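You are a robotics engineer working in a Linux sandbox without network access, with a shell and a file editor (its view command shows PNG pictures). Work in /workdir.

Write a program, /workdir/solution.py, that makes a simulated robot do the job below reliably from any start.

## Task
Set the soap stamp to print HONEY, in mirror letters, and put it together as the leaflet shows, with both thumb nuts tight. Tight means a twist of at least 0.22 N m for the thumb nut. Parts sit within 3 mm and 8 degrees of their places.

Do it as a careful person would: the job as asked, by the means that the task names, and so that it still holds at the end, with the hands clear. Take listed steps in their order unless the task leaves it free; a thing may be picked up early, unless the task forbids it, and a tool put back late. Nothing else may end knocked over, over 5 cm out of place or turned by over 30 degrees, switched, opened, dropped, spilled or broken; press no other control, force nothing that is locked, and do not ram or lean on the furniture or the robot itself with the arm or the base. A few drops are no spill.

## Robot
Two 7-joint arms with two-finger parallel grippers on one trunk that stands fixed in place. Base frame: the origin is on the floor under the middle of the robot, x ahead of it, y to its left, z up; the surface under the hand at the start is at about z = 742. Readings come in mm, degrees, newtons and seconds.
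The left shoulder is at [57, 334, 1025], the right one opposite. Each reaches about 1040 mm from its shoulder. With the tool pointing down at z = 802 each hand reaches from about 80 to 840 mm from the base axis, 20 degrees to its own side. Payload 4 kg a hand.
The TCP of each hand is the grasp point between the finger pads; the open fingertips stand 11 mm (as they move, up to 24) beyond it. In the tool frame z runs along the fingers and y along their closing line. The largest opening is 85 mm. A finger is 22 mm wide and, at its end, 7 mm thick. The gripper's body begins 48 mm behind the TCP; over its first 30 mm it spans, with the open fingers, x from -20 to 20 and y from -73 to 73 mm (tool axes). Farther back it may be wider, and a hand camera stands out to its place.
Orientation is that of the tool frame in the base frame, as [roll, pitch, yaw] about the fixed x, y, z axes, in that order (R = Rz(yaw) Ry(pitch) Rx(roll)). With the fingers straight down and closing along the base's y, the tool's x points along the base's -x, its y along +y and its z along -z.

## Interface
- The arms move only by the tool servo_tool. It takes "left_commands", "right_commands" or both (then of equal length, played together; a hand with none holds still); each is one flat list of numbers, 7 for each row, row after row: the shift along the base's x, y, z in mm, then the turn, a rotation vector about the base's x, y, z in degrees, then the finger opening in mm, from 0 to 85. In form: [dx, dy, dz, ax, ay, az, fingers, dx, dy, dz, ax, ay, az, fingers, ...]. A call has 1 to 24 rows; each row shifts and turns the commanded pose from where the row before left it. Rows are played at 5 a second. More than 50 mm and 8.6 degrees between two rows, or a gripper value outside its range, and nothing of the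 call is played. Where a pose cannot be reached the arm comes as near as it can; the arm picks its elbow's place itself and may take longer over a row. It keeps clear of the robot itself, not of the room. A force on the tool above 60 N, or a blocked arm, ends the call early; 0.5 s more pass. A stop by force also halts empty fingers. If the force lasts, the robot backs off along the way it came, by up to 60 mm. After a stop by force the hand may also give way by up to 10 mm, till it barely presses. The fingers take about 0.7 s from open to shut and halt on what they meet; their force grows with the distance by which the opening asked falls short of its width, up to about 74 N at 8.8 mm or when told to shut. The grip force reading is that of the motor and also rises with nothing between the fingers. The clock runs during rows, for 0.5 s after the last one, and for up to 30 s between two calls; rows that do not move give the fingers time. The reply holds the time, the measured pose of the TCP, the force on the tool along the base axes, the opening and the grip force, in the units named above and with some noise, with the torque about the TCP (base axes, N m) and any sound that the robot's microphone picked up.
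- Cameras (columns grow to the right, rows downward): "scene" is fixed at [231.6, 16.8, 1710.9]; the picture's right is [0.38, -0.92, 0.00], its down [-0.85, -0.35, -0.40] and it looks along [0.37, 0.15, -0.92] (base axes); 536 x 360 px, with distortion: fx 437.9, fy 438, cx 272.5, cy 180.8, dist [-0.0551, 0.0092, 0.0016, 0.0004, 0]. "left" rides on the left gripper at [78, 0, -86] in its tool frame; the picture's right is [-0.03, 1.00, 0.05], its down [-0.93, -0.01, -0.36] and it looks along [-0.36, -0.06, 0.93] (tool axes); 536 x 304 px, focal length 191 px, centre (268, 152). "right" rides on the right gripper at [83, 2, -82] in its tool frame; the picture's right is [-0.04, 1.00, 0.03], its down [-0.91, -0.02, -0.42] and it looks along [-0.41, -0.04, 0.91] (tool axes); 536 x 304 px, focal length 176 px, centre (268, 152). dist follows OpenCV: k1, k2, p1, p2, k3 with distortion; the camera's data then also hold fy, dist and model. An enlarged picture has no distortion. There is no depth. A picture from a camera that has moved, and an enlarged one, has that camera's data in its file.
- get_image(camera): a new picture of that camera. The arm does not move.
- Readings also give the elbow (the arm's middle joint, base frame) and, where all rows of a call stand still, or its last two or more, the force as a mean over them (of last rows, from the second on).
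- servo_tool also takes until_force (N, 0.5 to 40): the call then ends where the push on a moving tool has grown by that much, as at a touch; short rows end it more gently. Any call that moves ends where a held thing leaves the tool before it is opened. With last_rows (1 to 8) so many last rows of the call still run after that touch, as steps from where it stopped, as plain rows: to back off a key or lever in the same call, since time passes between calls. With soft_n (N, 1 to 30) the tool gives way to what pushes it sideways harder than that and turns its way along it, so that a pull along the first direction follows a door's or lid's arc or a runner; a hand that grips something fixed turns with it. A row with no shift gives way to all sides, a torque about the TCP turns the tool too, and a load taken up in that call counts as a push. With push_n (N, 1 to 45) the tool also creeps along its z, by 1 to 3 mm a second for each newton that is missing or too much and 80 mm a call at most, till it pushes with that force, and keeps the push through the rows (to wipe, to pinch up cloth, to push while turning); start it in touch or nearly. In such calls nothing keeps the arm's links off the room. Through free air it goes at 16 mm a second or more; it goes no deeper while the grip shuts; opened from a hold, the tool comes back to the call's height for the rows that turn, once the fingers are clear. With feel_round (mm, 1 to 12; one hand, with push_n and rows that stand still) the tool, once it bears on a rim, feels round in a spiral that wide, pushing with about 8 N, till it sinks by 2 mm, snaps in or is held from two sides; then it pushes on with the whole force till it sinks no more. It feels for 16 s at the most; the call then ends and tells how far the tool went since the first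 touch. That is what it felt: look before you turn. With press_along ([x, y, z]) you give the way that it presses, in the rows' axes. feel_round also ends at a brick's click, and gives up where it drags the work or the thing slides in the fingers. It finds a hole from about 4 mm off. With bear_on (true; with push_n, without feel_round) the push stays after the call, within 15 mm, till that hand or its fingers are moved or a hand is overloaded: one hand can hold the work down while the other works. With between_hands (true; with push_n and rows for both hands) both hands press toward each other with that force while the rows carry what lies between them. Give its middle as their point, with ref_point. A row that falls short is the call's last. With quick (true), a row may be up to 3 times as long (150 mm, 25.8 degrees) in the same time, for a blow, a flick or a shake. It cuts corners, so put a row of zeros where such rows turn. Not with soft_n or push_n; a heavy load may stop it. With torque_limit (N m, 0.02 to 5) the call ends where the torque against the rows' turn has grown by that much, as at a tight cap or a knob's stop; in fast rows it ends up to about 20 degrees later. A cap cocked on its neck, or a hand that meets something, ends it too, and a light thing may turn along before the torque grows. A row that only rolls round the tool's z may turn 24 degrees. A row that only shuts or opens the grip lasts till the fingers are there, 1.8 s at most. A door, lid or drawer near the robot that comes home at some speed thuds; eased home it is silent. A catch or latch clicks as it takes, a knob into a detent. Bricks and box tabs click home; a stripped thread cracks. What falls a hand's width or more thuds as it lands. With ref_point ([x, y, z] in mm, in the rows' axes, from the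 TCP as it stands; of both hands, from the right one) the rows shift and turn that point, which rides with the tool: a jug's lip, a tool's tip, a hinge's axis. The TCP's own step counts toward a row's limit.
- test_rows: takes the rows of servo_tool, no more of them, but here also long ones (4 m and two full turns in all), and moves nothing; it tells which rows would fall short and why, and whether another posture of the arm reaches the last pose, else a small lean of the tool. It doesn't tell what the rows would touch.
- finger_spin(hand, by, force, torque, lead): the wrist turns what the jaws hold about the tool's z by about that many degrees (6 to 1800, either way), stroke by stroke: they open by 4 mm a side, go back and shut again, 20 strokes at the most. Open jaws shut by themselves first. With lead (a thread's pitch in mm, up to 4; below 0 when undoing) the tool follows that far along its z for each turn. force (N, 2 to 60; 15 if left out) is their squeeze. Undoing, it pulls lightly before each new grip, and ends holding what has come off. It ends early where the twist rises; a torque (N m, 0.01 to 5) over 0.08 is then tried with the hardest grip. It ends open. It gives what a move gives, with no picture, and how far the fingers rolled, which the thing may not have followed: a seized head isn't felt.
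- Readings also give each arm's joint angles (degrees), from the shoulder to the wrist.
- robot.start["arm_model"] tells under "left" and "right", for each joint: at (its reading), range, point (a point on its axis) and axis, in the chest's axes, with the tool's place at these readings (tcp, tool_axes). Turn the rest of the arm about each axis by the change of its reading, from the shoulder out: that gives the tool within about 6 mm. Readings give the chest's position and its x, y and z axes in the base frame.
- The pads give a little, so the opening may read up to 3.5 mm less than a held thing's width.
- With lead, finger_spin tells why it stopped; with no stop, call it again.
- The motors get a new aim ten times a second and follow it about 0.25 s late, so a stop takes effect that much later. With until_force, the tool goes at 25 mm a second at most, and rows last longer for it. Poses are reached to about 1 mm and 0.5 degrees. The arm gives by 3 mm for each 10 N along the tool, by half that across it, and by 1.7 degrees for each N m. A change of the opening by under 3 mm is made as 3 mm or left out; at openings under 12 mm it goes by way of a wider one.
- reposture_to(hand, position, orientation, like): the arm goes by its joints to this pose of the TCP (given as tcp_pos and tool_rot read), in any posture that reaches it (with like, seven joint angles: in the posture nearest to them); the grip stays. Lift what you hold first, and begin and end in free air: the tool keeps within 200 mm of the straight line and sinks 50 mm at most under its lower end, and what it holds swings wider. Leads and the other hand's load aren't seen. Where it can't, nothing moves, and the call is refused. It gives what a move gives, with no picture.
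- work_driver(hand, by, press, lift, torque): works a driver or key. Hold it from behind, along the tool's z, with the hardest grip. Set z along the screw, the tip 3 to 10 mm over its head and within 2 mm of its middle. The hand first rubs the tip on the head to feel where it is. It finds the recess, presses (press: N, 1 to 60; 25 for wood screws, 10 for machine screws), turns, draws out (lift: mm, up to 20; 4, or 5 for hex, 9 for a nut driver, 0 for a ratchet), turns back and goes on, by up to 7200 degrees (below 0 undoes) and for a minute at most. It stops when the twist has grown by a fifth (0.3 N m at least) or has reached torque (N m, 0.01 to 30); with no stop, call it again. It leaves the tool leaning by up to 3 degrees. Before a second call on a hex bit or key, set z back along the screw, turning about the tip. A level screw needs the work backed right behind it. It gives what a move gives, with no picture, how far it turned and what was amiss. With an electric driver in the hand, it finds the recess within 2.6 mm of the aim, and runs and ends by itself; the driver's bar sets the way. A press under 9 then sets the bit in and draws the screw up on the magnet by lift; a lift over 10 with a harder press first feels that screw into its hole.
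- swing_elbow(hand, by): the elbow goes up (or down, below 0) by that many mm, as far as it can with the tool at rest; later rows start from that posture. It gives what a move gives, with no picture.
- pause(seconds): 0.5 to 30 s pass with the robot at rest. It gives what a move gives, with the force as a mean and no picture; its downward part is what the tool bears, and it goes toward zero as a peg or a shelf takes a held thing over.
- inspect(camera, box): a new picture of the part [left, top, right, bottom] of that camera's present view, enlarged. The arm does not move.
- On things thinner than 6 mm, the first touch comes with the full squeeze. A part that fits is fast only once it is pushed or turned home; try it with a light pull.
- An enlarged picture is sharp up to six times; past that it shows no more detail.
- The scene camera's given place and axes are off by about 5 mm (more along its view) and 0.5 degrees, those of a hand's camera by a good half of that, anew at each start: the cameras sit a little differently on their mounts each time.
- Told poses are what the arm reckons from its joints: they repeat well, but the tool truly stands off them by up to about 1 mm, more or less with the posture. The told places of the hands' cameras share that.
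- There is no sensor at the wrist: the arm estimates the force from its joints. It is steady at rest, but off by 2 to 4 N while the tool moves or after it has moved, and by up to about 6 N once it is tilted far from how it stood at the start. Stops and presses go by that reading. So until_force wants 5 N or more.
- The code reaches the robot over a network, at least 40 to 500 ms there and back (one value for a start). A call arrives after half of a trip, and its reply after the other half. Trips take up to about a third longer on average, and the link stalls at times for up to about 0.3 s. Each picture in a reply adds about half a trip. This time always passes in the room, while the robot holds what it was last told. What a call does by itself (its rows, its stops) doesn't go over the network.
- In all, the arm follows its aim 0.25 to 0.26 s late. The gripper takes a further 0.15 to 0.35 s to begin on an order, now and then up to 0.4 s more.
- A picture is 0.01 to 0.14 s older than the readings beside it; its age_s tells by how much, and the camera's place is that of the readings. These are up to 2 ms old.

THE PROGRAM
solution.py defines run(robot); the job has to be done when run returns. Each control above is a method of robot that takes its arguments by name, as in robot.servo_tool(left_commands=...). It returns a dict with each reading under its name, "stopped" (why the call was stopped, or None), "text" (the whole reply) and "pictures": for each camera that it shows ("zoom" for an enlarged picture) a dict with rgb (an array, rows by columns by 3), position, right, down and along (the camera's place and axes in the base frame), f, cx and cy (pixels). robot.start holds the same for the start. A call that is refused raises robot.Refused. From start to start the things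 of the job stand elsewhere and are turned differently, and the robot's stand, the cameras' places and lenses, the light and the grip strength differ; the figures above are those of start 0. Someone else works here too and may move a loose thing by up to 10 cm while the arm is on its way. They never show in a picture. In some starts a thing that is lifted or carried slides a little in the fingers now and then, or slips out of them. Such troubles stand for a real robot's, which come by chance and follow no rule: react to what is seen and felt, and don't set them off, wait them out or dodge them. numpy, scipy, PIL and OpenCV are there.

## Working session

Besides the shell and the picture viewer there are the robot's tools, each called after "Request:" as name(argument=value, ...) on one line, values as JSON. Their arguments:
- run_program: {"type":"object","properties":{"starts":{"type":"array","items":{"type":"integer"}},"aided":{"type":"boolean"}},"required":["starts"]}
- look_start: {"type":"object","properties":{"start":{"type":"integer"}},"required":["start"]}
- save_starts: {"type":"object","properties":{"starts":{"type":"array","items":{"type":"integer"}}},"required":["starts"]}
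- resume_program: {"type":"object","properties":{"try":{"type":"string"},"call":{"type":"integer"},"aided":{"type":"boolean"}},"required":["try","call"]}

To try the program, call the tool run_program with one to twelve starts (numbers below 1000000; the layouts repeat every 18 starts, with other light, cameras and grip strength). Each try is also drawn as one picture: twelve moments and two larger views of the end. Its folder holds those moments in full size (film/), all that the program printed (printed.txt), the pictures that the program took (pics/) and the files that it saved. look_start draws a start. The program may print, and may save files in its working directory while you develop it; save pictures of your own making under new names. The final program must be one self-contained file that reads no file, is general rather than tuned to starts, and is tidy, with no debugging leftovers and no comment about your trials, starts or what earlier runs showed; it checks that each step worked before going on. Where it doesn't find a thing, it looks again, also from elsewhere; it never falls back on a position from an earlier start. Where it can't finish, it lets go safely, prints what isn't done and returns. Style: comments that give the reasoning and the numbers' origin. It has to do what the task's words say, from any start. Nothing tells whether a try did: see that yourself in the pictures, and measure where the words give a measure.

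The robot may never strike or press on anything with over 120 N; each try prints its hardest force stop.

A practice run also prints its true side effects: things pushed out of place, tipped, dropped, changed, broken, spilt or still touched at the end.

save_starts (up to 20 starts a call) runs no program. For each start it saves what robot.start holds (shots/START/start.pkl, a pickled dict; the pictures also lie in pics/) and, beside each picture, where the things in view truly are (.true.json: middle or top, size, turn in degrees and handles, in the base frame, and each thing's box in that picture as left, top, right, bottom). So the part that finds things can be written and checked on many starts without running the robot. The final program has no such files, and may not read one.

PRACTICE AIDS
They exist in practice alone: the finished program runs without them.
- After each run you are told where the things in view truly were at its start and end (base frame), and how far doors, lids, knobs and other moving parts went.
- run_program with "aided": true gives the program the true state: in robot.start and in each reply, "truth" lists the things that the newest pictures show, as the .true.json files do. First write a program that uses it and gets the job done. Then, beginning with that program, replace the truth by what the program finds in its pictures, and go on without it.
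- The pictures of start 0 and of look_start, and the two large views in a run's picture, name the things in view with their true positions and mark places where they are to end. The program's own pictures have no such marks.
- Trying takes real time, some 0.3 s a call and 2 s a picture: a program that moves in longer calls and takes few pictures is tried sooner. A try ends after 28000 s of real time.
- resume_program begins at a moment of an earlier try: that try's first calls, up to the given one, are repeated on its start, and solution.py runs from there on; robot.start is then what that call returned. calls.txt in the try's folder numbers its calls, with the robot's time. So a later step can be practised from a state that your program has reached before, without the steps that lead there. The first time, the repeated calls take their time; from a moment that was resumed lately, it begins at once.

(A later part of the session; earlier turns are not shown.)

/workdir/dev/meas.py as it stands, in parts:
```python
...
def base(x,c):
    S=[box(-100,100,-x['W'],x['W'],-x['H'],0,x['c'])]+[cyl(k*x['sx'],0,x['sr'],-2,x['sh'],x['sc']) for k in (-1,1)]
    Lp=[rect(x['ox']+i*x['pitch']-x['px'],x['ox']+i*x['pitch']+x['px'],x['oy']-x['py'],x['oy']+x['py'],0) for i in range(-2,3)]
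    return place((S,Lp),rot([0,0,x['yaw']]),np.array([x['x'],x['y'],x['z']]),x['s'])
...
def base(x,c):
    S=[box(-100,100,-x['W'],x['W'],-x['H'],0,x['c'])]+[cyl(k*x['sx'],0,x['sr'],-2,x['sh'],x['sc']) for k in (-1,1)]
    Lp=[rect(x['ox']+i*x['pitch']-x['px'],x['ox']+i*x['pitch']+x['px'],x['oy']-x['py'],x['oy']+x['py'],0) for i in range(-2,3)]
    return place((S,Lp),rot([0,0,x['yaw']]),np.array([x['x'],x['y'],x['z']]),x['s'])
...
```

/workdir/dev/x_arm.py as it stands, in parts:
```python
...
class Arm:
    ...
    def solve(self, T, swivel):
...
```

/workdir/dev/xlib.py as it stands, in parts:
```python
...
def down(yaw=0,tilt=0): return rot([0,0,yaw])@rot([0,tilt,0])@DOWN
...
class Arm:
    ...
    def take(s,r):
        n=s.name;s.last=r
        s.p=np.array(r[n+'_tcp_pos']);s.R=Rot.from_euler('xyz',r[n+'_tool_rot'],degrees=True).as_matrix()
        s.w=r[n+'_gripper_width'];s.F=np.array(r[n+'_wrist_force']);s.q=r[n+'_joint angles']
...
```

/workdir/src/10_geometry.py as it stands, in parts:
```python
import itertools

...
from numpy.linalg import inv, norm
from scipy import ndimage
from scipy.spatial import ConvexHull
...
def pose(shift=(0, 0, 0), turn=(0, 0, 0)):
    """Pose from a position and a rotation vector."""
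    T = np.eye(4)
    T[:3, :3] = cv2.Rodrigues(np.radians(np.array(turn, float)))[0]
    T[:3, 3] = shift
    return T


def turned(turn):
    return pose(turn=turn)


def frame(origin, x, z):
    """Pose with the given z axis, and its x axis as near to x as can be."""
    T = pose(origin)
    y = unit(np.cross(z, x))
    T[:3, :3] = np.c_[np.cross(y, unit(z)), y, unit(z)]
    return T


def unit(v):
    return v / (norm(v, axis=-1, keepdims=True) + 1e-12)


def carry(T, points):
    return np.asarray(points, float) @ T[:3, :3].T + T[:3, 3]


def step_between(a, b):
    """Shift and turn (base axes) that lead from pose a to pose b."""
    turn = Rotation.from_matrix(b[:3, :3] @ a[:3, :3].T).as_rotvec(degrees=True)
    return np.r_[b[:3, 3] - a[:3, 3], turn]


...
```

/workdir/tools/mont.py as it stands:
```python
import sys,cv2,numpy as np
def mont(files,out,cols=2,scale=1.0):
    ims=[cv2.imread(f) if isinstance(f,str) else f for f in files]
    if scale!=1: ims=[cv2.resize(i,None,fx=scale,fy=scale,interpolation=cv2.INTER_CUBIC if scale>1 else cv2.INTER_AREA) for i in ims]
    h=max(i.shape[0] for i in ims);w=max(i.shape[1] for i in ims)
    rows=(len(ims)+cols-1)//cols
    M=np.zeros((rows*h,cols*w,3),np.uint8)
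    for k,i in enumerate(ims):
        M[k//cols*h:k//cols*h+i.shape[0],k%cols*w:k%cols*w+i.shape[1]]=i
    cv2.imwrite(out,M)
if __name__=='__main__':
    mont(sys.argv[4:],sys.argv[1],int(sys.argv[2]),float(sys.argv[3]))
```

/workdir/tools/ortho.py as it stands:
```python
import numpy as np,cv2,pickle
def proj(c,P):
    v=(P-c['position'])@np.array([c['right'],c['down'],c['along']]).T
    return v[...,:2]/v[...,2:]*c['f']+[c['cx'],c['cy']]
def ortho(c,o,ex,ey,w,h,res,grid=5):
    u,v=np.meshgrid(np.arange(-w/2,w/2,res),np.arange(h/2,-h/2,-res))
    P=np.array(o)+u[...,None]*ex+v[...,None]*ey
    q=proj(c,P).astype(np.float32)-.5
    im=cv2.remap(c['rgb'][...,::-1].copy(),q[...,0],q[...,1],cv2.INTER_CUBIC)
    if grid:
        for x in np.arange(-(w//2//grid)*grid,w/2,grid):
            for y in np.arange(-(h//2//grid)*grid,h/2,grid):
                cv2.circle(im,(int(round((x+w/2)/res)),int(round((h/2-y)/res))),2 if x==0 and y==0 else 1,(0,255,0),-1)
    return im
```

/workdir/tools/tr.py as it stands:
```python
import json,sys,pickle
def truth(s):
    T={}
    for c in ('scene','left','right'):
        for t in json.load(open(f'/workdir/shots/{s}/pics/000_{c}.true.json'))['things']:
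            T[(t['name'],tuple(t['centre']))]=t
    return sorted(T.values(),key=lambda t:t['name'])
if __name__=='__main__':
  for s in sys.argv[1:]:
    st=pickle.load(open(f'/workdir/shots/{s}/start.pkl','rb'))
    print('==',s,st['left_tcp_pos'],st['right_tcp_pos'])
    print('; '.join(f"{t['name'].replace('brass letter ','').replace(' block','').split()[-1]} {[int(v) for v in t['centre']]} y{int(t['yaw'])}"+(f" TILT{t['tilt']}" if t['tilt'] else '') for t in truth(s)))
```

View /workdir/pics/a.png

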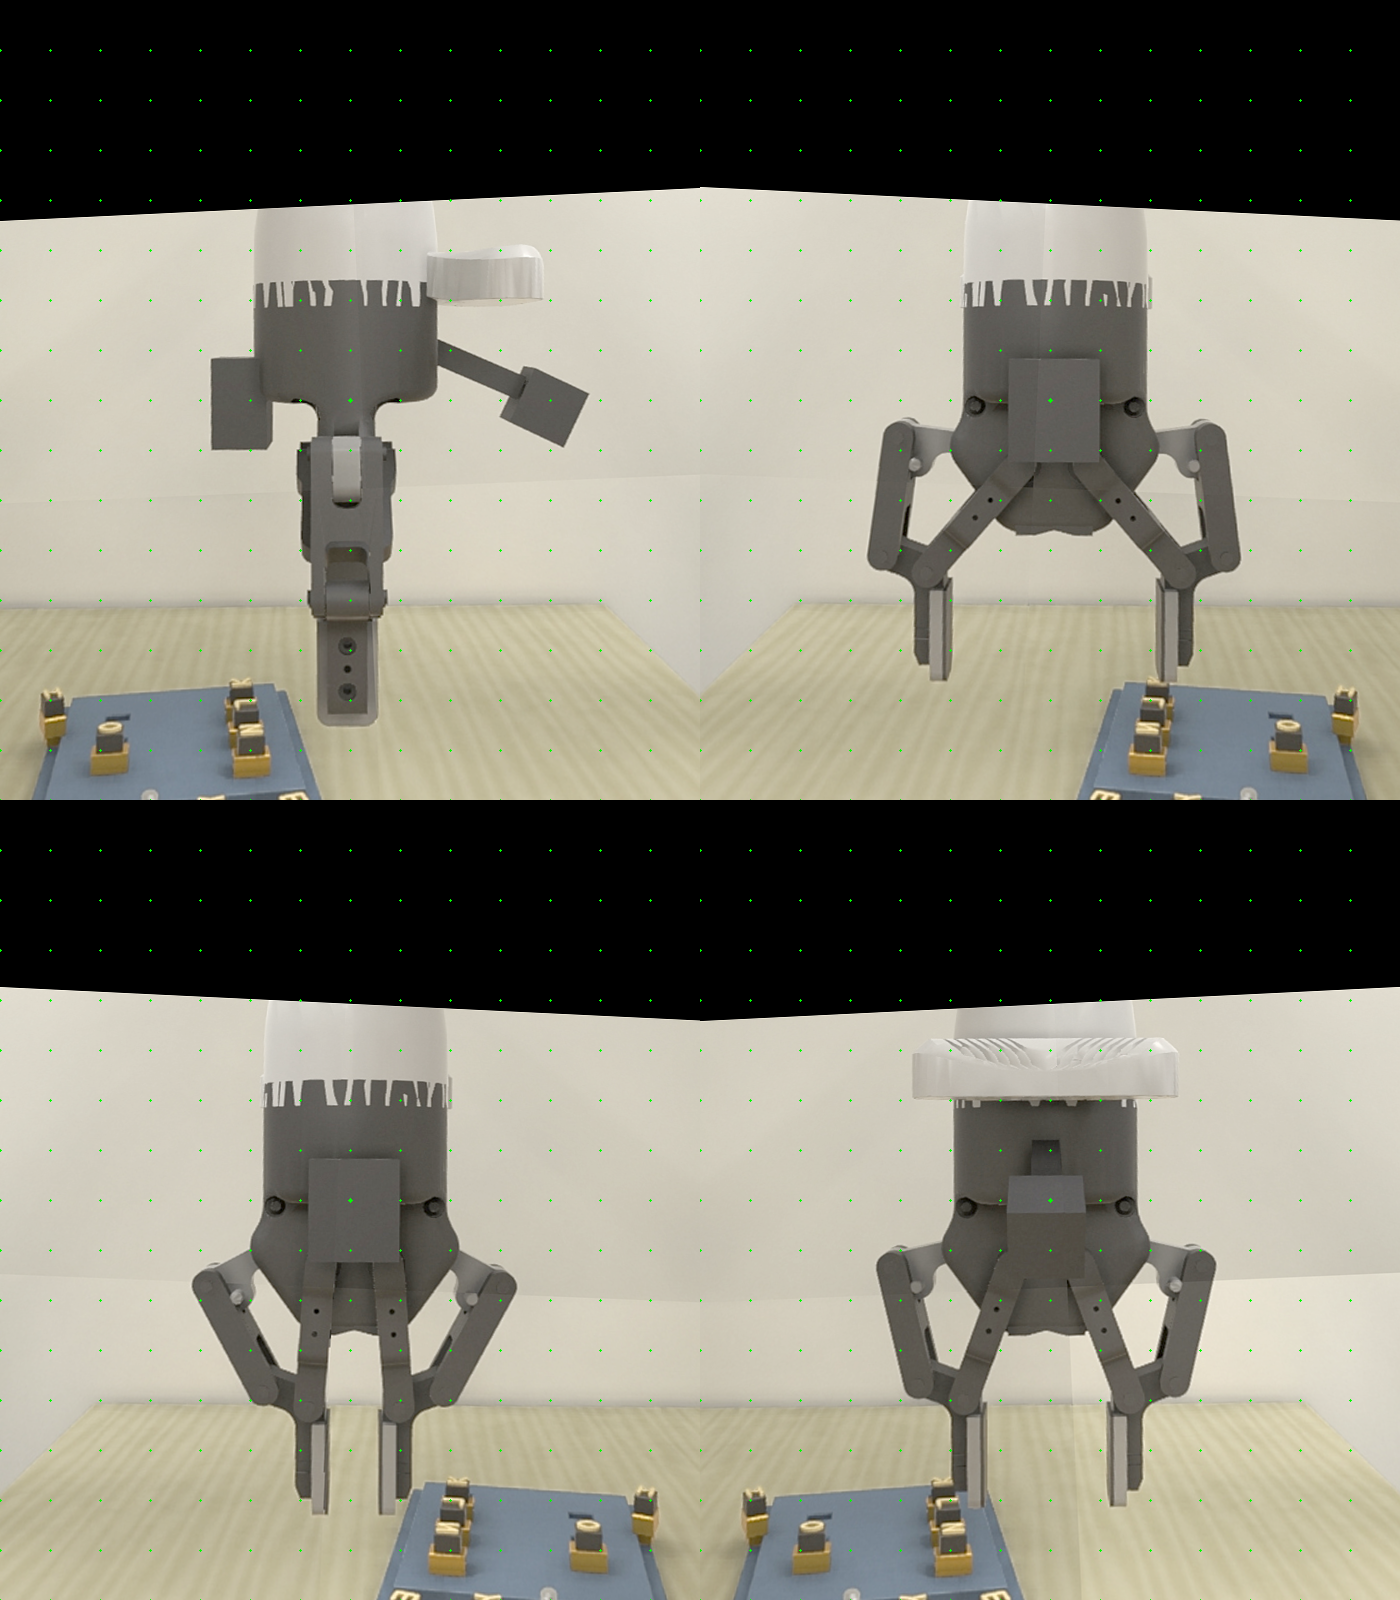

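```bash
cd /workdir
cat > src/20_shapes.py <<'E'
# ---------------------------------------------------------------------------
# Shapes. All measures were taken from enlarged pictures, for a base 200 mm
# long; the kit's actual size is one common factor, found anew on the base.
# ---------------------------------------------------------------------------

BLACK, BRASS, RED, BLUE, GREY = range(5)


def ring(x, radius, z, corners=24):
    a = np.arange(corners) * 2 * np.pi / corners
    return np.c_[x + radius * np.cos(a), radius * np.sin(a), np.full(corners, z)]


def oblong(x, half_x, half_y, z):
    return np.array([[-1, -1, 0], [1, -1, 0], [1, 1, 0], [-1, 1, 0]]) * [half_x, half_y, 0] + [x, 0, z]


def box(xs, ys, zs, chamfer=0):
    """Corners of a box; a single number n stands for the span from -n to n."""
    corners = np.array(list(itertools.product(*[(-s, s) if np.isscalar(s) else s for s in (xs, ys, zs)])))
    inward = np.sign(corners.mean(0) - corners) * chamfer
    return np.unique(np.vstack([corners + inward * (1 - axis) for axis in (X, Y, Z)]), axis=0)


def drum(x, radius, bottom, top, chamfer=0, corners=24):
    levels = {(radius - chamfer, bottom), (radius, bottom + chamfer), (radius, top - chamfer), (radius - chamfer, top)}
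    return np.vstack([ring(x, r, z, corners) for r, z in sorted(levels)])


def dotted(a, b, spacing):
    count = max(1, round(norm(b - a) / spacing))
    return a + np.outer((np.arange(count) + 0.5) / count, b - a)


class Shape:
    """Convex solids (colour, corners) and marks (polygons, such as the rims of holes).

    edges: rows of point, direction and the normals of the two faces that meet there.
    skin: rows of point and normal, evenly spread over the solids; colours goes with it.
    """

    def __init__(self, solids, marks=(), spacing=1.5):
        self.corners = np.vstack([corners for _, corners in solids])
        self.middle = (self.corners.min(0) + self.corners.max(0)) / 2
        self.radius = norm(self.corners - self.middle, axis=1).max()
        self.planes, edges, skin = [], [], {}
        for colour, corners in solids:
            hull = ConvexHull(corners)
            normals = hull.equations[:, :3]
            self.planes.append(np.unique(hull.equations.round(5), axis=0))
            for i, triangle in enumerate(corners[hull.simplices]):
                for k, j in enumerate(hull.neighbors[i]):
                    a, b = np.delete(triangle, k, axis=0)
                    if j > i and normals[i] @ normals[j] < 0.999:
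                        edges += [(p, unit(b - a), normals[i], normals[j]) for p in dotted(a, b, spacing)]
                for end in dotted(*triangle[1:], spacing):
                    for p in dotted(triangle[0], end, spacing):
                        skin[tuple(p // (2 * spacing))] = (p, normals[i]), colour
        for mark in marks:
            for a, b in zip(mark, np.roll(mark, 1, axis=0)):
                edges += [(p, unit(b - a), Z, -Z) for p in dotted(a, b, spacing)]
        self.edges = np.array(edges)
        self.skin, self.colours = map(np.array, zip(*skin.values()))


STUD_X, STUD_TOP, POCKET_PITCH, BASE_TOP = 74, 60, 15, 20
BASE = Shape([(GREY, box(100, 40, (0, BASE_TOP), 1))]
             + [(GREY, drum(x, 4, BASE_TOP - 2, STUD_TOP, 1)) for x in (-STUD_X, STUD_X)],
             [oblong(i * POCKET_PITCH, 6.25 - c, 8.25 - c, BASE_TOP) for i in range(-2, 3) for c in (0,)], 2)
BLOCK = Shape([(BRASS, box(5, 7, (0, 9), 0.5)), (BRASS, box(7, 11, (8, 21), 0.8)),
               (BLACK, box(6.5, 8, (20, 33), 0.5)), (BRASS, box(5.2, 6.9, (32, 35)))])
SPACER = Shape([(BLACK, drum(0, 10, 0, 13, 0.5))], [ring(0, 5.4, 13)])
CLAMP = Shape([(GREY, box(95, 25, (0, 6), 0.5))]
              + [(GREY, box((46 * i, 90 * i), (18.3 * j, 24.6 * j), (5, 11), 0.5)) for i in (-1, 1) for j in (-1, 1)],
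              [oblong(0, 38.9, 9.5, 6), ring(-STUD_X, 5.4, 6), ring(STUD_X, 5.4, 6)], 2)
GUIDE = Shape([(RED, box((-36, 12), 18, (0, 11), 0.5)), (RED, box((-36, -30), 18, (0, 20), 0.5))], [ring(0, 5.4, 11)])
NUT = Shape([(BRASS, drum(0, 15, 5, 16, 0.5, corners=12)), (BRASS, drum(0, 9, 0, 6))], [ring(0, 4.3, 16)])
FITTINGS_BOARD = Shape([(BLUE, box(112, 117.5, (0, 8)))]
                       + [(BLUE, box((53 * i, 63 * i), (30, 90), (7, 20))) for i in (-1, 1)], spacing=4)
TYPE_BOARD = Shape([(BLUE, box(90, 85, (0, 8))), (BLUE, box(86, 77, (7, 16)))], spacing=4)


class Thing:
    """A shape at a pose."""

    def __init__(self, shape, T, size=1.0):
        self.shape, self.T, self.size = shape, T, size
        self.letter = None

    def moved(self, T):
        other = copy.copy(self)
        other.T = T
        return other

    def placing(self):
        return self.T * [self.size, self.size, self.size, 1]

    def at(self, local):
        """The pose of a frame that is given in the shape's own measures."""
        return pose(carry(self.placing(), local[:3, 3]) - carry(self.T, local[:3, 3])) @ self.T @ local

    def corners(self):
        return carry(self.placing(), self.shape.corners)

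    def middle(self):
        return carry(self.placing(), self.shape.middle)

    def gap(self, points):
        """About how far each point lies outside the thing (below 0: inside)."""
        local = carry(inv(self.placing()), points)
        return np.min([(local @ p[:, :3].T + p[:, 3]).max(-1) for p in self.shape.planes], axis=0) * self.size

    def hides(self, points, eye):
        """Which of the points' lines of sight pass through the thing."""
        back = inv(self.placing())
        points, eye = carry(back, points), carry(back, eye)
        hidden = np.zeros(len(points), bool)
        for p in self.shape.planes:
            closing = p[:, :3] @ (eye - points).T + 1e-9
            crossing = -(p[:, :3] @ points.T + p[:, 3:] + 0.05) / closing
            enters = np.where(closing < 0, crossing, 0).max(0, initial=0)
            hidden |= enters < np.where(closing > 0, crossing, 1).min(0, initial=1)
        return hidden


E
sed -i 's/^import itertools$/import copy\nimport functools\nimport itertools/' src/10_geometry.py; cat dev/m5.py dev/m6.py dev/m7.py | head -150
```

```text
from meas import *
from ortho import ortho
from tr import truth
L=pickle.load(open('../runs/008_start18/log.pkl','rb'))
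for c in L: c['rgb']=cv2.imdecode(c['rgb'],1)[...,::-1].copy()
x=dict(t0=10.6,y0=-.08,y1=1.49,y2=6.55,X=10.91,len=37.35,r=4.7,flex=0);cal=[h+k for h in 'lr' for k in CK[:6]];x.update({k:0 for k in cal})
F=[c for c in L if c['tag']=='fing']
x=fit(F,fing,camf,x,[h+k for h in 'lr' for k in CK[:3]],(5,3,2,1,.5),.5)
x=fit(F,fing,camf,x,cal,(.6,.4,.3,.3),.5)
ims=[]
for t in truth(18):
    if 'letter' not in t['name']: continue
    o=np.array(t['centre'])+[0,0,17.7]
    c=min([c for c in L if c['tag']=='survey' and c['position'][1]>o[1]-30],key=lambda c:np.linalg.norm(c['position']-o))
    K=camf(x,c);d=dict(c,position=K[0],right=K[1][0],down=K[1][1],along=K[1][2]);a=np.radians(t['yaw'])
    ims.append(ortho(d,o,1.015*np.array([np.cos(a),np.sin(a),0]),1.015*np.array([-np.sin(a),np.cos(a),0]),20,20,.05,2))
mont(ims,'../pics/b.png',4)
mont(['../pics/a.png','../pics/b.png'],'../pics/c.png',1)
from meas import *
import glob,time
def nadir(c,z=742,res=.7):
    K=cam(c,np.zeros(7));C=K[0];f=(C[2]-z)/res;A=np.diag([1.,-1,-1])
    W=int(900/res);Kn=np.array([[f,0,W/2],[0,f,W/2],[0,0,1]]);Ko=np.array([[K[2],0,K[3][0]],[0,K[2],K[3][1]],[0,0,1]])
    H=Kn@A@K[1].T@np.linalg.inv(Ko)
    return cv2.warpPerspective(cv2.GaussianBlur(c['rgb'],(0,0),.6),H,(W,W)),H
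sift=cv2.SIFT_create(1500)
for d in sorted(glob.glob('../runs/00[78]_*'))[:8]:
  L=pickle.load(open(d+'/log.pkl','rb'))
  for c in L: c['rgb']=cv2.imdecode(c['rgb'],1)[...,::-1].copy()
  for h in 'lr':
    x=dict(t0=10.6,y0=-.08,y1=1.49,y2=6.55,X=10.91,len=37.35,r=4.7,flex=0);cal=[h+k for k in CK[:6]];x.update({k:0 for k in cal})
    F=[c for c in L if c['tag']=='fing' and c['hand'][0]==h]
    x=fit(F,fing,camf,x,cal[:3],(5,3,2,1,.5),.5,quiet=True)
    x=fit(F,fing,camf,x,cal,(.6,.4,.3,.3),.5,quiet=True)
    V=[c for c in L if c['tag']=='survey' and c['hand'][0]==h];KP=[]
    for c in V:
        im,H=nadir(c);k,de=sift.detectAndCompute(im,None)
        KP.append((cv2.perspectiveTransform(np.float64([[p.pt for p in k]]),np.linalg.inv(H))[0],de))
    M=[]
    for i,j in itertools.combinations(range(len(V)),2):
        m=[a for a,b in cv2.BFMatcher().knnMatch(KP[i][1],KP[j][1],k=2) if a.distance<.75*b.distance]
        if m: M.append([i,j,KP[i][0][[a.queryIdx for a in m]],KP[j][0][[a.trainIdx for a in m]]])
    def gap(v,m):
        i,j,a,b=m;R=[]
        for c,u in ((V[i],a),(V[j],b)):
            K=cam(c,v);R.append((K[0],np.c_[(u-K[3])/K[2],np.ones(len(u))]@K[1]))
        n=np.cross(R[0][1],R[1][1]);l=np.linalg.norm(n,axis=1)
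        return np.where(l>.1,n@(R[0][0]-R[1][0])/l,99)
    for m in M:
        k=abs(gap(np.zeros(7),m))<4;m[2]=m[2][k];m[3]=m[3][k]
    r=least_squares(lambda v:np.concatenate([gap(np.r_[0,0,0,v,0],m) for m in M]),np.zeros(3),loss='cauchy',f_scale=.3)
    r2=least_squares(lambda v:np.concatenate([gap(np.r_[0,0,0,v],m) for m in M]),np.zeros(4),loss='cauchy',f_scale=.3)
    print(d[-8:],h,np.array([x[k] for k in cal]),r.x,len(r.fun),round(np.median(abs(r.fun)),2),r2.x,round(np.median(abs(r2.fun)),2))
from meas import *
import glob
from ortho import ortho
from tr import truth
sift=cv2.SIFT_create()
ref=cv2.imread('../runs/002_start0/pics/001_zoom.png')
src=np.float32([[136,-12],[455,147],[345,353],[82,200]]);dst=np.float32([[0,0],[900,0],[900,640],[0,640]])
ref=cv2.warpPerspective(ref,cv2.getPerspectiveTransform(src,dst),(900,640))
k0,d0=sift.detectAndCompute(ref,None);out={}
for d in sorted(glob.glob('../runs/00[78]_*')):
  L=[c for c in pickle.load(open(d+'/log.pkl','rb')) if c['tag']!='fing'];R=[]
  for c in L:
    c['rgb']=cv2.imdecode(c['rgb'],1)[...,::-1].copy()
    k,de=sift.detectAndCompute(c['rgb'],None)
    m=[a for a,b in cv2.BFMatcher().knnMatch(de,d0,k=2) if a.distance<.75*b.distance]
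    if len(m)<10: continue
    a=np.float32([k0[a.trainIdx].pt for a in m]);b=np.float32([k[a.queryIdx].pt for a in m])
    H,inl=cv2.findHomography(a,b,cv2.RANSAC,4);inl=inl[:,0]>0
    if inl.sum()>30: R.append((cam(c,np.zeros(7)),a[inl],b[inl]))
  def pts(v,a):
    Rm=rot([0,0,v[3]])@rot([0,-v[4],0]);return np.c_[(640-a[:,1])/640*v[6],(450-a[:,0])/900*v[5],0*a[:,0]]@Rm.T+v[:3]
  r=least_squares(lambda v:np.concatenate([(proj(K,pts(v,a))-b).ravel() for K,a,b in R]),[780,50,742,0,55,360,260],loss='soft_l1')
  s=int(d.split('start')[1]);b=[t for t in truth(s) if 'base' in t['name']][0]
  print(s,len(R),r.x,np.median(abs(r.fun)).round(1),b['size'][0],b['foot_top_z'][0]);out[s]=r.x
  if s==4:
    v=r.x;Rm=rot([0,0,v[3]])@rot([0,-v[4],0]);c=[c for c in L if c['tag']=='leaflet'][0]
    ims=[ortho(c,v[:3]+Rm[:,0]*120,-Rm[:,1],Rm[:,0],400,300,.5,20)]
    def ax(a): a=np.radians(a);return np.array([np.cos(a),np.sin(a),0])*b['size'][0]/200,np.array([-np.sin(a),np.cos(a),0])*b['size'][0]/200
    S=[c for c in L if c['tag']=='survey']
    ims+=[ortho(S[1],[629,371,755],*ax(-153),400,300,.5,20),ortho(S[8],[600,-149,755],*ax(-97),400,300,.5,20),ortho(S[2],[400,200,747],*ax(0),800,600,1,50)]
    mont(ims,'../pics/a.png',2)
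pickle.dump(out,open('leaf.pkl','wb'))
```

```bash
cd /workdir && cat >> src/20_shapes.py <<'E'
def pad_layer(inner, outer):
    """A slice of the finger pad: 21.8 x 37.4 mm, the tip's corners rounded by 4.7."""
    bow = [(6.21 + 4.7 * np.cos(a), 4.7 * np.sin(a) - 4.7) for a in np.linspace(0, np.pi / 2, 6)]
    return np.array([(side * x, y, z) for x, z in bow + [(10.91, -37.35)] for side in (-1, 1) for y in (inner, outer)])


# A finger's origin is at the tip of its gripping face; its y points outward.
PAD = Shape([(BLACK, pad_layer(-0.08, 1.49)), (GREY, pad_layer(0, 6.55))], spacing=1.2)
KNUCKLE = Shape([(BLACK, box(7.5, (6, 13.5), (-40, -6))), (BLACK, box(15, (2, 22), (-50, -36))),
                 (BLACK, box(20, (2, 33), (-62, -44)))], spacing=3)
PALM = Shape([(BLACK, box(20, 68, (-100, -48))), (BLACK, drum(0, 38, -170, -99, corners=12)),
              (BLACK, box((-55, -30), 16, (-118, -80))), (GREY, box((0, 78), 44, (-161, -137))),
              (GREY, drum(0, 48, -350, -170, corners=12))], spacing=5)
CAMERA = Shape([(BLACK, box(14, 14, (-27, -1)))], spacing=3)


def fingertip(opening):
    """How far the tips stand beyond the TCP: each finger swings on a link 57.5 mm long."""
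    return np.sqrt(57.49 ** 2 - (opening / 2 - 5.7) ** 2) - 33.4


def fingers(shape, T, opening):
    return [Thing(shape, T @ turned(Z * turn) @ pose([0, opening / 2, fingertip(opening)])) for turn in (0, 180)]


E
cat > src/30_vision.py <<'E'
# ---------------------------------------------------------------------------
# Seeing: shapes are searched for in the hand cameras' pictures by their edges
# and colours, and then fitted to the edges.
# ---------------------------------------------------------------------------

DIRECTIONS = 8


def logs(rgb):
    """Log brightness, so that contrast does not depend on exposure; the 20 keeps the grain of dark areas down."""
    return np.log(rgb.astype(np.float32) + 20)


def join_tiles(tiles):
    """One picture from rows of tiles. Each tile has its own exposure, which is evened out along the seams."""
    rows, columns = len(tiles), len(tiles[0])
    pick = np.eye(rows * columns).reshape(rows, columns, -1)
    links, jumps = [np.ones(rows * columns)], [np.zeros(3)]
    for i, j in np.ndindex(rows, columns):
        for axis, (k, m) in enumerate(((i + 1, j), (i, j + 1))):
            if k < rows and m < columns:
                links.append(pick[k, m] - pick[i, j])
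                ratio = (tiles[i][j].take(-1, axis) + 1.0) / (tiles[k][m].take(0, axis) + 1.0)
                jumps.append(stats.trim_mean(np.log(ratio), 0.25))
    gains = np.exp(np.linalg.lstsq(np.array(links), np.array(jumps), rcond=None)[0]).reshape(rows, columns, 3)
    return np.vstack([np.hstack([np.float32(t * g) for t, g in zip(*row)]) for row in zip(tiles, gains)])


class View:
    """A picture, with the pose of the hand that took it."""

    def __init__(self, arm, rgb, focal, centre):
        self.arm, self.tool, self.opening = arm, arm.T, arm.width
        self.focal, self.centre = focal, np.array(centre) - 0.5
        self.image = logs(cv2.GaussianBlur(rgb, (0, 0), 0.7))
        self.free = np.pad(np.ones(np.array(rgb.shape[:2]) - 8, np.uint8), 4)
        self.hand = fingers(PAD, arm.T, arm.width) + fingers(KNUCKLE, arm.T, arm.width)

    def camera(self):
        return self.tool @ self.arm.mount

    def eye(self):
        return self.camera()[:3, 3]

    def pixels(self, rays):
        return rays[..., :2] / np.maximum(rays[..., 2:], 1) * self.focal + self.centre

    def project(self, points):
        return self.pixels(carry(inv(self.camera()), points))

    def shows(self, points, things=()):
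        """Which points are in the picture and hidden neither by the fingers nor by one of the things."""
        pixels = self.project(points)
        shown = ((pixels > 4) & (pixels < np.array(self.image.shape[1::-1]) - 5)).all(1)
        eye = self.eye()
        sight = unit(points - eye)
        for thing in [*self.hand, *things]:
            near = shown & (norm(np.cross(sight, thing.middle() - eye), axis=1) < thing.shape.radius * thing.size)
            if near.any():
                shown[near] = ~thing.hides(points[near], eye)
        return shown

    def outline(self, thing, others):
        """Points and directions (in the shape's measures) of the thing's visible outline and marks."""
        edges = thing.shape.edges
        to_eye = carry(inv(thing.placing()), self.eye()) - edges[:, 0]
        edges = edges[(to_eye * edges[:, 2]).sum(1) * (to_eye * edges[:, 3]).sum(1) < 0]
        edges = edges[self.shows(carry(thing.placing(), edges[:, 0]), [thing, *others])]
        return edges[:, 0], edges[:, 1]

    def match(self, placing, points, directions, reach):
        """Looks across each outline point for an edge, up to reach mm away (placing: shape to camera).

        Returns the points that have one, the normals of the planes through
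        the camera and those edges, and the size of a pixel there.
        """
        rays = carry(placing, points)
        pixel = rays[:, 2].mean() / self.focal
        at = self.pixels(rays)
        along = unit(self.pixels(carry(placing, points + directions)) - at)
        across = along[:, ::-1] * [1, -1]
        span = max(1.5, round(reach / pixel))
        offsets = np.arange(-span - 1, span + 1.1, 0.5)
        line = at[:, None] + offsets[:, None] * across[:, None]
        profile = np.mean([sample(self.image, line + k * along[:, None]) for k in (-1.5, 0, 1.5)], axis=0)
        slope = norm(profile[:, 2:] - profile[:, :-2], axis=2)
        before, peak, after = slope[:, :-2], slope[:, 1:-1], slope[:, 2:]
        offsets = offsets[2:-2] + 0.25 * (before - after) / np.minimum(before - 2 * peak + after, -1e-6)
        merit = (peak >= np.maximum(before, after)) * (peak > 0.04) * np.sqrt(peak) * np.exp(-(offsets / span) ** 2)
        found = merit.max(1) > 0
        at = at + np.take_along_axis(offsets, merit.argmax(1)[:, None], 1) * across - self.centre
        normals = np.cross(np.c_[at, np.full(len(at), self.focal)], np.c_[along, np.zeros(len(at))])
        return points[found], unit(normals[found]), pixel


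def sample(image, pixels):
    return cv2.remap(image, pixels.astype(np.float32), None, cv2.INTER_LINEAR, borderMode=cv2.BORDER_REPLICATE)


def adjust(sights, doubt, reaches, others=()):
    """Finds the unknowns x that lay the outlines on the pictures' edges (robust Gauss-Newton).

    sights(x) lists (view, camera pose, thing); doubt tells how far from 0 each unknown may be.
    """
    def placings(x):
        return np.array([inv(camera) @ thing.placing() for _, camera, thing in sights(x * doubt)])

    x, unknowns = np.zeros(len(doubt)), np.eye(len(doubt))
    for reach in reaches:
        start = placings(x)
        rates = np.stack([(placings(x + 1e-3 * e) - start) / 1e-3 for e in unknowns], axis=1)
        table = [np.zeros((0, len(x) + 2))]
        for (view, _, thing), placing, rate in zip(sights(x * doubt), start, rates):
            points, directions = view.outline(thing, others)
            if len(points):
                points, normals, pixel = view.match(placing, points, directions, reach)
                columns = [(carry(M, points) * normals).sum(1) for M in (placing, *rate)]
                table.append(np.column_stack([np.full(len(points), pixel), *columns]))
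        table = np.vstack(table)
        noise, miss, slopes = 0.15 + table[:, 0], table[:, 1], table[:, 2:]
        change = np.zeros(len(x))
        for softness in (1, 0.5, 0.3, 0.3):
            weights = 1 / (1 + ((miss + slopes @ change) / (softness * reach)) ** 2) / noise ** 2
            change = -np.linalg.solve(slopes.T * weights @ slopes + unknowns, slopes.T * weights @ miss + x)
        x += change
    return x * doubt


def nudged(thing, x):
    """The thing after a shift, a turn about its middle and a change of size."""
    middle = thing.middle()
    other = thing.moved(pose(middle + x[:3], x[3:6]) @ pose(-middle) @ thing.T)
    other.size += x[6]
    return other


def fit(thing, views, others=(), reaches=(2, 1.5, 1, 0.7, 0.5), rise=3, tilt=0, size=0):
    doubt = np.array([3, 3, rise, tilt, tilt, 5, size])
    x = adjust(lambda x: [(v, v.camera(), nudged(thing, x)) for v in views], doubt, reaches, others)
    return nudged(thing, x)


E
sed -i 's/^from scipy import ndimage$/from scipy import ndimage, stats/' src/10_geometry.py
cat > dev/off.py <<'E'
import sys,glob,pickle,time,types
sys.path.insert(0,'/workdir/tools')
from mont import mont
from tr import truth
for f in sorted(glob.glob('/workdir/src/*.py')): exec(compile(open(f).read(),f,'exec'))
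np.set_printoptions(precision=2,suppress=True,linewidth=170)
def load(d):
    s=int(d.split('start')[1]);st=pickle.load(open(f'/workdir/shots/{s}/start.pkl','rb'));A={};V=[]
    for h in ('left','right'):
        p=st['pictures'][h];T=pose(st[h+'_tcp_pos']);T[:3,:3]=Rotation.from_euler('xyz',st[h+'_tool_rot'],degrees=True).as_matrix()
        A[h]=types.SimpleNamespace(name=h,mount=inv(T)@frame(p['position'],p['right'],p['along']))
    for c in pickle.load(open(d+'/log.pkl','rb')):
        a=A[c['hand']];a.T=pose(c['p']);a.T[:3,:3]=c['R'];a.width=c['w']
        rgb=cv2.imdecode(c['rgb'],1)[...,::-1]
        tiles=[np.hsplit(r,rgb.shape[1]//536) for r in np.vsplit(rgb,rgb.shape[0]//304)]
        v=View(a,join_tiles(tiles),c['f'],(c['cx'],c['cy']));v.tag=c['tag'];V.append(v)
    return s,A,V
SH={'block':BLOCK,'spacer':SPACER,'guide':GUIDE,'nut':NUT,'clamp':CLAMP,'base':BASE}
def true_things(tr):
    out=[];s=[t for t in tr if 'base' in t['name']][0]['size'][0]/200
    for t in tr:
        k=t['name'].split()[-1];sh=SH.get(k) or (TYPE_BOARD if 'type' in t['name'] else FITTINGS_BOARD)
        th=Thing(sh,pose(t['centre'],Z*t['yaw'])@pose(-sh.middle*s),s);th.name=t['name'];th.tilt=t['tilt']
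        if k=='block': th.letter=t['name'].split()[2].upper()
        out.append(th)
    return out
def bgr(v): return np.clip(np.exp(v.image)-20,0,255).astype(np.uint8)[...,::-1].copy()
def crop(v,things,others=(),px=300,margin=1.25):
    th=things[0];c=v.project(th.middle());r=th.shape.radius*th.size*margin*v.focal/carry(inv(v.camera()),th.middle())[2];k=px/2/r
    im=cv2.warpAffine(bgr(v),np.array([[k,0,px/2-k*c[0]],[0,k,px/2-k*c[1]]]),(px,px),flags=cv2.INTER_CUBIC)
    for th in things:
        p,_=v.outline(th,others)
        for u in np.round((v.project(carry(th.placing(),p))-c)*k+px/2).astype(int):
            if (u>=0).all() and (u<px-1).all(): im[u[1]:u[1]+2,u[0]:u[0]+2]=(0,255,0)
    return im
RUNS=sorted(glob.glob('/workdir/runs/00[78]_*'),key=lambda d:int(d.split('start')[1]))
E
cat > dev/o1.py <<'E'
from off import *
out={}
for d in RUNS:
    t0=time.time();s,A,V=load(d);TT=true_things(truth(s));S=[v for v in V if v.tag=='survey']
    for a in A.values():
        F=[v for v in V if v.tag=='fing' and v.arm is a]
        for doubt,re in (([3,3,5,0,0,0],(5,3,2,1)),([1,1,1,.3,.3,.3],(.6,.4,.3))):
            x=adjust(lambda x:[(v,v.camera()@pose(x[:3],x[3:]),p) for v in F for p in fingers(PAD,v.tool,v.opening)],np.array(doubt),re)
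            a.mount=a.mount@pose(x[:3],x[3:])
    base=[t for t in TT if t.shape is BASE][0];b=fit(base,S,reaches=(3,2,1.5,1),size=.02)
    F=[v for v in V if v.tag=='fing'];I={'left':7,'right':13}
    def sights(x):
        M={h:pose(x[i:i+3],x[i+3:i+6]) for h,i in I.items()};bb=nudged(b,x)
        return [(v,v.camera()@M[v.arm.name],p) for v in F for p in fingers(PAD,v.tool,v.opening)]+[(v,v.camera()@M[v.arm.name],bb) for v in S]
    x=adjust(sights,np.array([3,3,3,0,0,2,.02]+[2,2,2,.4,.4,.4]*2),(1.5,1,.7,.5));b=nudged(b,x)
    for h,i in I.items(): A[h].mount=A[h].mount@pose(x[i:i+3],x[i+3:i+6])
    print(s,x[7:],step_between(base.T,b.T),round(b.size,3),base.size,round(time.time()-t0,1))
    R=[b];ims=[]
    for t in TT:
        if t.tilt or t.shape is BASE: continue
        t.size=b.size;O=[o for o in TT if o is not t]
        W=sorted([v for v in S if v.shows(t.middle()[None])[0]],key=lambda v:norm(v.eye()-t.middle()))[:4]
        f=fit(t,W,[],tilt=3);R.append(f)
        if s in(4,9): print('  ',t.name,step_between(t.T,f.T))
        if s==4 and (t.letter or 'H') in 'HEK': ims+=[crop(v,[f]) for v in W[:3:2]]
    out[s]=({h:a.mount for h,a in A.items()},[(t.name,t.T,t.size) for t in R])
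    if s==4: mont(ims+[crop(v,fingers(PAD,v.tool,v.opening),margin=2) for v in F[1:3]]+[crop(S[3],[b])],'/workdir/pics/a.png',6)
pickle.dump(out,open('gt.pkl','wb'))
E
cd dev && time python o1.py
```

```text
1 [-0.34 -0.02 -0.06  0.    0.15 -0.09 -0.2   0.42 -0.14  0.22  0.11  0.03] [-0.57 -0.68  0.27  0.    0.    0.34] 1.069 1.07 1.1
2 [ 0.19 -0.57  0.18 -0.3  -0.09  0.    0.03 -0.36  0.15 -0.19 -0.03 -0.04] [-0.1  -0.23  1.24  0.    0.    0.08] 0.936 0.94 1.0
3 [ 0.27  0.29 -0.15  0.14 -0.14 -0.02 -0.08  0.2  -0.04  0.1   0.02 -0.09] [ 0.18  1.03  1.16  0.    0.   -0.26] 0.921 0.925 0.9
4 [ 0.07  0.3  -0.11  0.16 -0.07 -0.08  0.04 -0.52  0.12 -0.27 -0.03 -0.03] [0.28 0.53 1.29 0.   0.   0.38] 0.952 0.955 0.9
   black spacer [-0.81  0.13  0.63 -0.27 -0.37  0.38]
   black spacer [ 0.17  1.24 -0.42  0.3   0.25  1.12]
   brass letter e block [ 0.15  0.65 -0.34  0.17 -0.05  0.22]
   brass letter h block [ 0.8   0.92 -0.63  0.21 -0.8   0.94]
   brass letter k block [-0.24  0.25 -0.33  0.15 -0.37 -0.14]
   brass letter l block [-0.36  0.79 -0.07  0.32  0.12  0.12]
   brass letter n block [ 0.13  1.31  0.13  0.1  -0.5   0.69]
   brass letter o block [ 0.64  0.52  0.05 -0.41 -1.05 -0.48]
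   brass letter y block [ 0.31  0.23 -1.17  0.16 -0.36  0.05]
   fittings board [-0.96  0.12  0.52  0.21 -0.12  0.15]
   red bar guide [-1.24  0.03  1.74  0.02  0.59  0.48]
   red bar guide [-0.58  0.79  1.42  0.3  -0.13 -0.14]
   thumb nut [-0.46  1.03  0.63  1.97  1.38  1.5 ]
   thumb nut [ 0.01  0.21  0.56 -0.29 -1.46 -0.11]
   window clamp [-0.44  0.78  0.38  0.69 -0.14  0.34]
5 [ 0.02 -0.17  0.1  -0.08 -0.03 -0.05  0.29  0.14 -0.03  0.07 -0.14  0.02] [ 0.6  -0.32  1.56  0.    0.    0.37] 0.952 0.955 0.9
6 [ 0.52 -0.81  0.29 -0.41 -0.27 -0.06 -0.16 -0.54  0.25 -0.31 -0.   -0.19] [-0.26 -1.24  0.29  0.    0.   -0.23] 0.97 0.975 0.9
7 [-0.12  0.02  0.03  0.01  0.03 -0.06  0.02  0.1  -0.02  0.05 -0.01 -0.01] [ 0.57  0.13  0.13  0.    0.   -0.47] 1.037 1.04 0.9
8 [-0.29 -0.01 -0.02 -0.01  0.09 -0.15 -0.33  0.03 -0.01  0.02  0.14 -0.1 ] [-0.42  0.52  0.79  0.    0.   -0.16] 0.935 0.94 0.9
9 [ 0.2  -0.24  0.1  -0.13 -0.1   0.01  0.17 -0.19  0.09 -0.1  -0.09 -0.  ] [-0.02  0.44  1.6   0.    0.   -0.29] 1.039 1.05 0.9
   black spacer [ 0.02  0.82 -0.07 -0.25 -0.58  0.1 ]
   black spacer [-0.59  0.79  0.37 -0.12  1.73  0.08]
   brass letter k block [ 0.28  0.73  0.48  0.64 -0.66  0.03]
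   brass letter l block [-0.09  0.29  0.15 -0.02 -0.22 -0.91]
   brass letter n block [-0.64  0.15 -0.47  0.57 -0.43 -0.36]
   brass letter o block [-0.57 -0.04 -0.9  -0.57  0.06 -0.58]
   fittings board [-0.46 -1.03  0.85  1.99  0.84  0.33]
   red bar guide [ 0.22  1.05  0.41  1.31  0.18 -0.23]
   red bar guide [-0.98  0.    0.29 -0.54  0.13 -0.04]
   thumb nut [-0.13  0.08  0.33  0.67  0.59  1.27]
   thumb nut [ 0.33  0.69  0.05  0.25 -1.53  0.92]
   window clamp [-1.06 -0.21  1.68  0.73  3.23  0.31]
10 [ 0.15 -0.45  0.19 -0.24 -0.09 -0.03 -0.18 -0.22  0.06 -0.12  0.08 -0.03] [ 0.04 -0.03  1.02  0.    0.    0.29] 0.999 1.0 0.8
11 [-0.11 -0.31  0.15 -0.14  0.01 -0.12  0.03 -0.23 -0.24 -0.16 -0.27 -0.38] [0.62 0.8  0.68 0.   0.   0.49] 0.932 0.935 0.9
18 [ 0.07  0.16 -0.07  0.09 -0.05 -0.03 -0.04 -0.18  0.06 -0.09  0.   -0.05] [-0.06  0.01  1.21  0.    0.    0.44] 1.011 1.015 0.9
19 [-0.08 -0.33  0.13 -0.17  0.03 -0.03  0.    0.3  -0.2   0.14 -0.01 -0.04] [-0.59 -0.64  0.53  0.    0.    0.42] 1.066 1.07 0.9
real	0m17.315s
user	0m19.675s
sys	0m0.487s
```

View /workdir/pics/a.png

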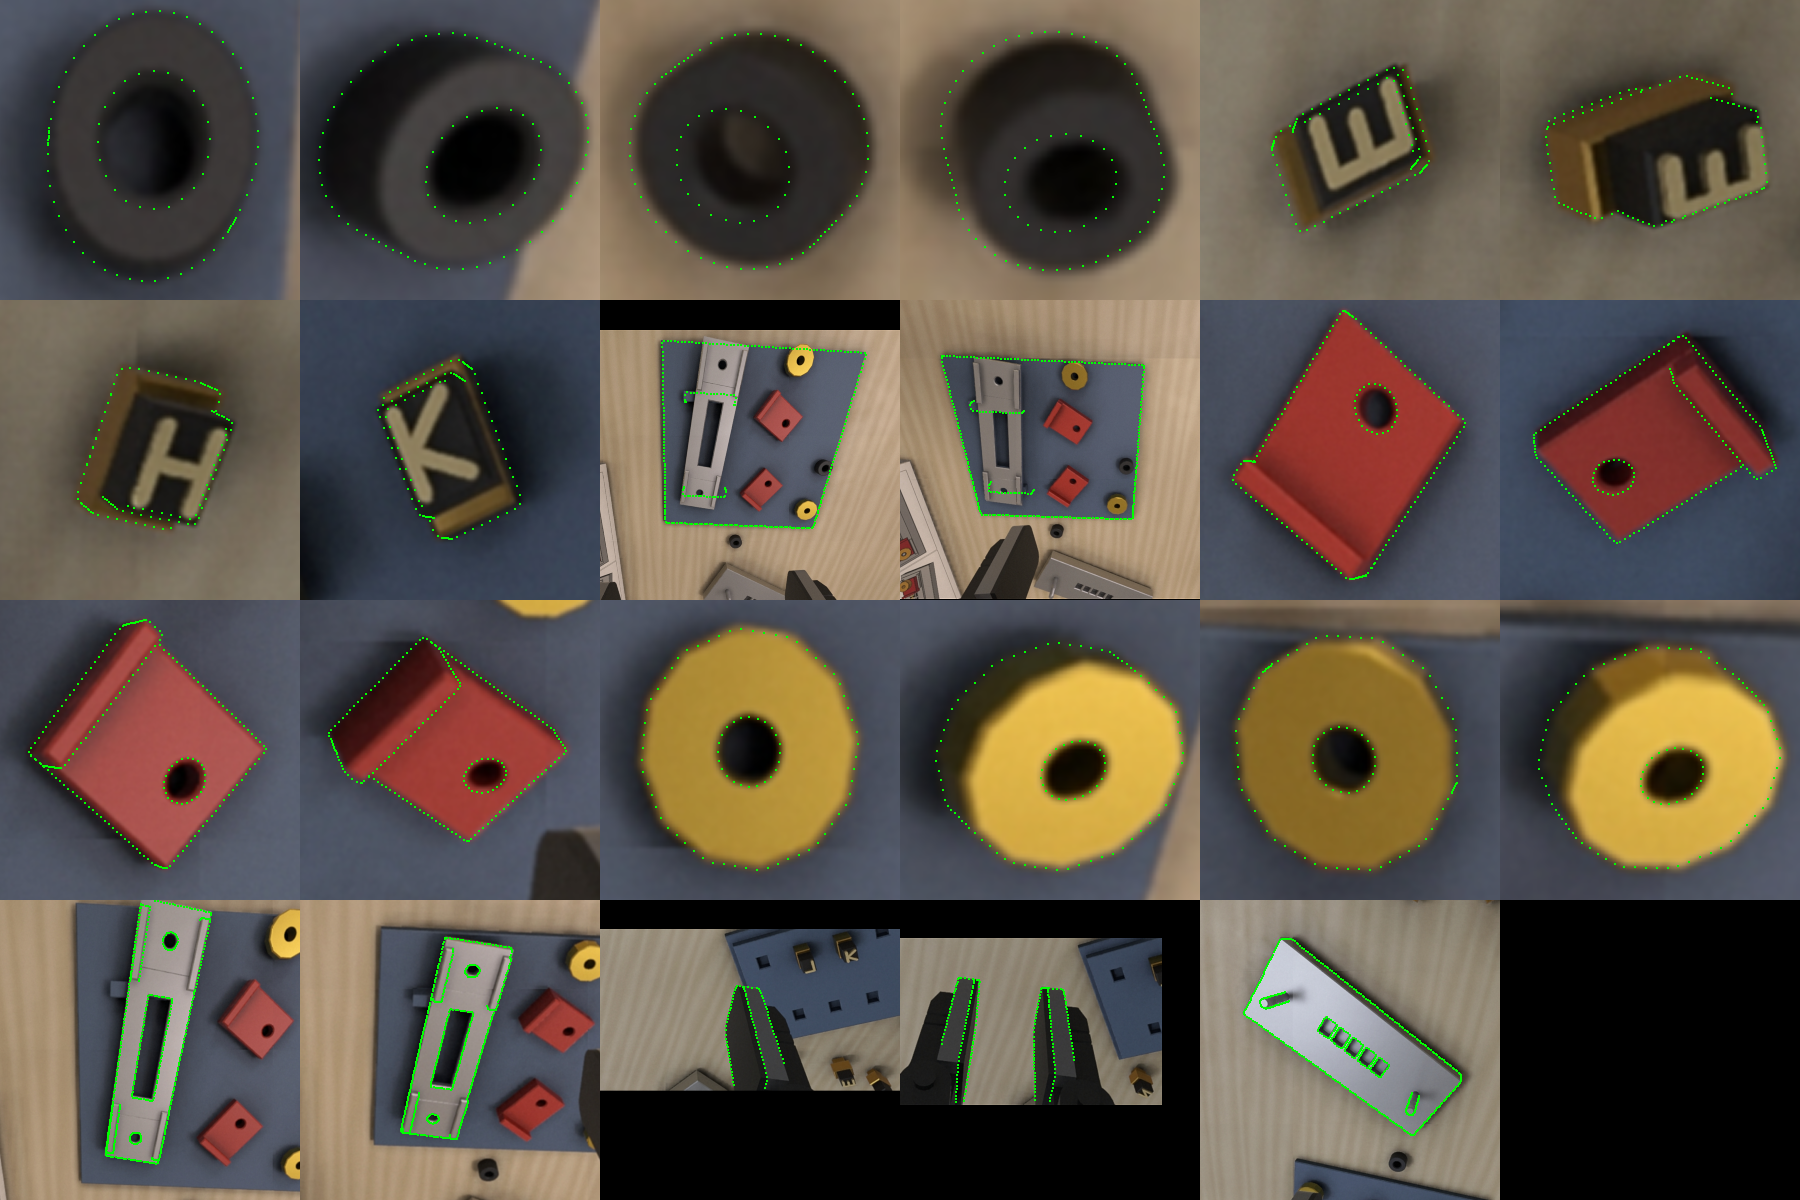

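```bash
cd /workdir/dev && cat >> off.py <<'E'
def loadgt(d):
    s,A,V=load(d);M,R=pickle.load(open('/workdir/dev/gt.pkl','rb'))[s];TT=[]
    for h in A: A[h].mount=M[h]
    for n,T,sz in R:
        k=n.split()[-1];t=Thing(SH.get(k) or (TYPE_BOARD if 'type' in n else FITTINGS_BOARD),T,sz);t.name=n;TT.append(t)
        if k=='block': t.letter=n.split()[2].upper()
    return s,A,V,TT
E
cat > o2.py <<'E'
from off import *
ims=[];ims2=[];col=[(0,0,0),(0,170,255),(0,0,255),(255,0,0),(150,150,150),(0,200,0)]
for d in RUNS[:12]:
    s,A,V,TT=loadgt(d);z=TT[0].T[2,3]
    im=np.full((300,600,3),255,np.uint8)
    for a in A.values():
        S=[v for v in V if v.tag=='survey' and v.arm is a]
        G=np.array([[x,y,z] for x in range(350,740,12) for y in range(-500,500,12)]);D=[]
        for v in S:
            lg=lambda P:np.log(np.exp(sample(v.image,v.project(P)[None])[0])-20+4)
            tb=lg(G[v.shows(G,TT)]);ref=np.median(tb,0);print(s,a.name[0],ref-ref[1],end='') if s in(2,7) else 0
            D.append((5,tb[::5]-ref))
            for t in TT:
                P=carry(t.placing(),t.shape.skin[:,0]);N=t.shape.skin[:,1]@t.T[:3,:3].T
                k=v.shows(P,TT)&((unit(v.eye()-P)*N).sum(1)>.4)
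                if k.sum()>3 and norm(v.eye()-t.middle())<450:
                    c=lg(P[k])-ref
                    for cl in set(t.shape.colours[k]): D.append((cl,c[t.shape.colours[k]==cl][::8 if cl>=3 else 1]))
        if s in(2,7): print()
        for cl,c in D:
            for r,g,b in c:
                cv2.circle(im,(int(150+(r-b)*90),int(220-(r-g)*130)),0,col[cl]);cv2.circle(im,(int(450+(r-b)*90),int(70-max(r,g,b)*80)),0,col[cl])
    for x in (60,150,240,360,450,540): im[::3,x]=128
    im[220,:300:3]=128;im[90,:300:3]=128
    for y in (70,150,230): im[y,300::3]=128
    im[0]=0;im[:,0]=0;ims.append(im)
mont(ims,'/workdir/pics/a.png',3)
E
python o2.py
```

```text
2 l [ 0.12  0.   -0.22]2 l [ 0.12  0.   -0.22]2 l [ 0.12  0.   -0.22]2 l [ 0.12  0.   -0.21]2 l [ 0.12  0.   -0.23]
2 r [ 0.13  0.   -0.22]2 r [ 0.13  0.   -0.21]2 r [ 0.13  0.   -0.22]2 r [ 0.13  0.   -0.22]2 r [ 0.13  0.   -0.23]
7 l [ 0.12  0.   -0.3 ]7 l [ 0.13  0.   -0.29]7 l [ 0.13  0.   -0.28]7 l [ 0.12  0.   -0.25]7 l [ 0.13  0.   -0.26]
7 r [ 0.12  0.   -0.26]7 r [ 0.12  0.   -0.25]7 r [ 0.12  0.   -0.26]7 r [ 0.12  0.   -0.25]7 r [ 0.12  0.   -0.28]
```

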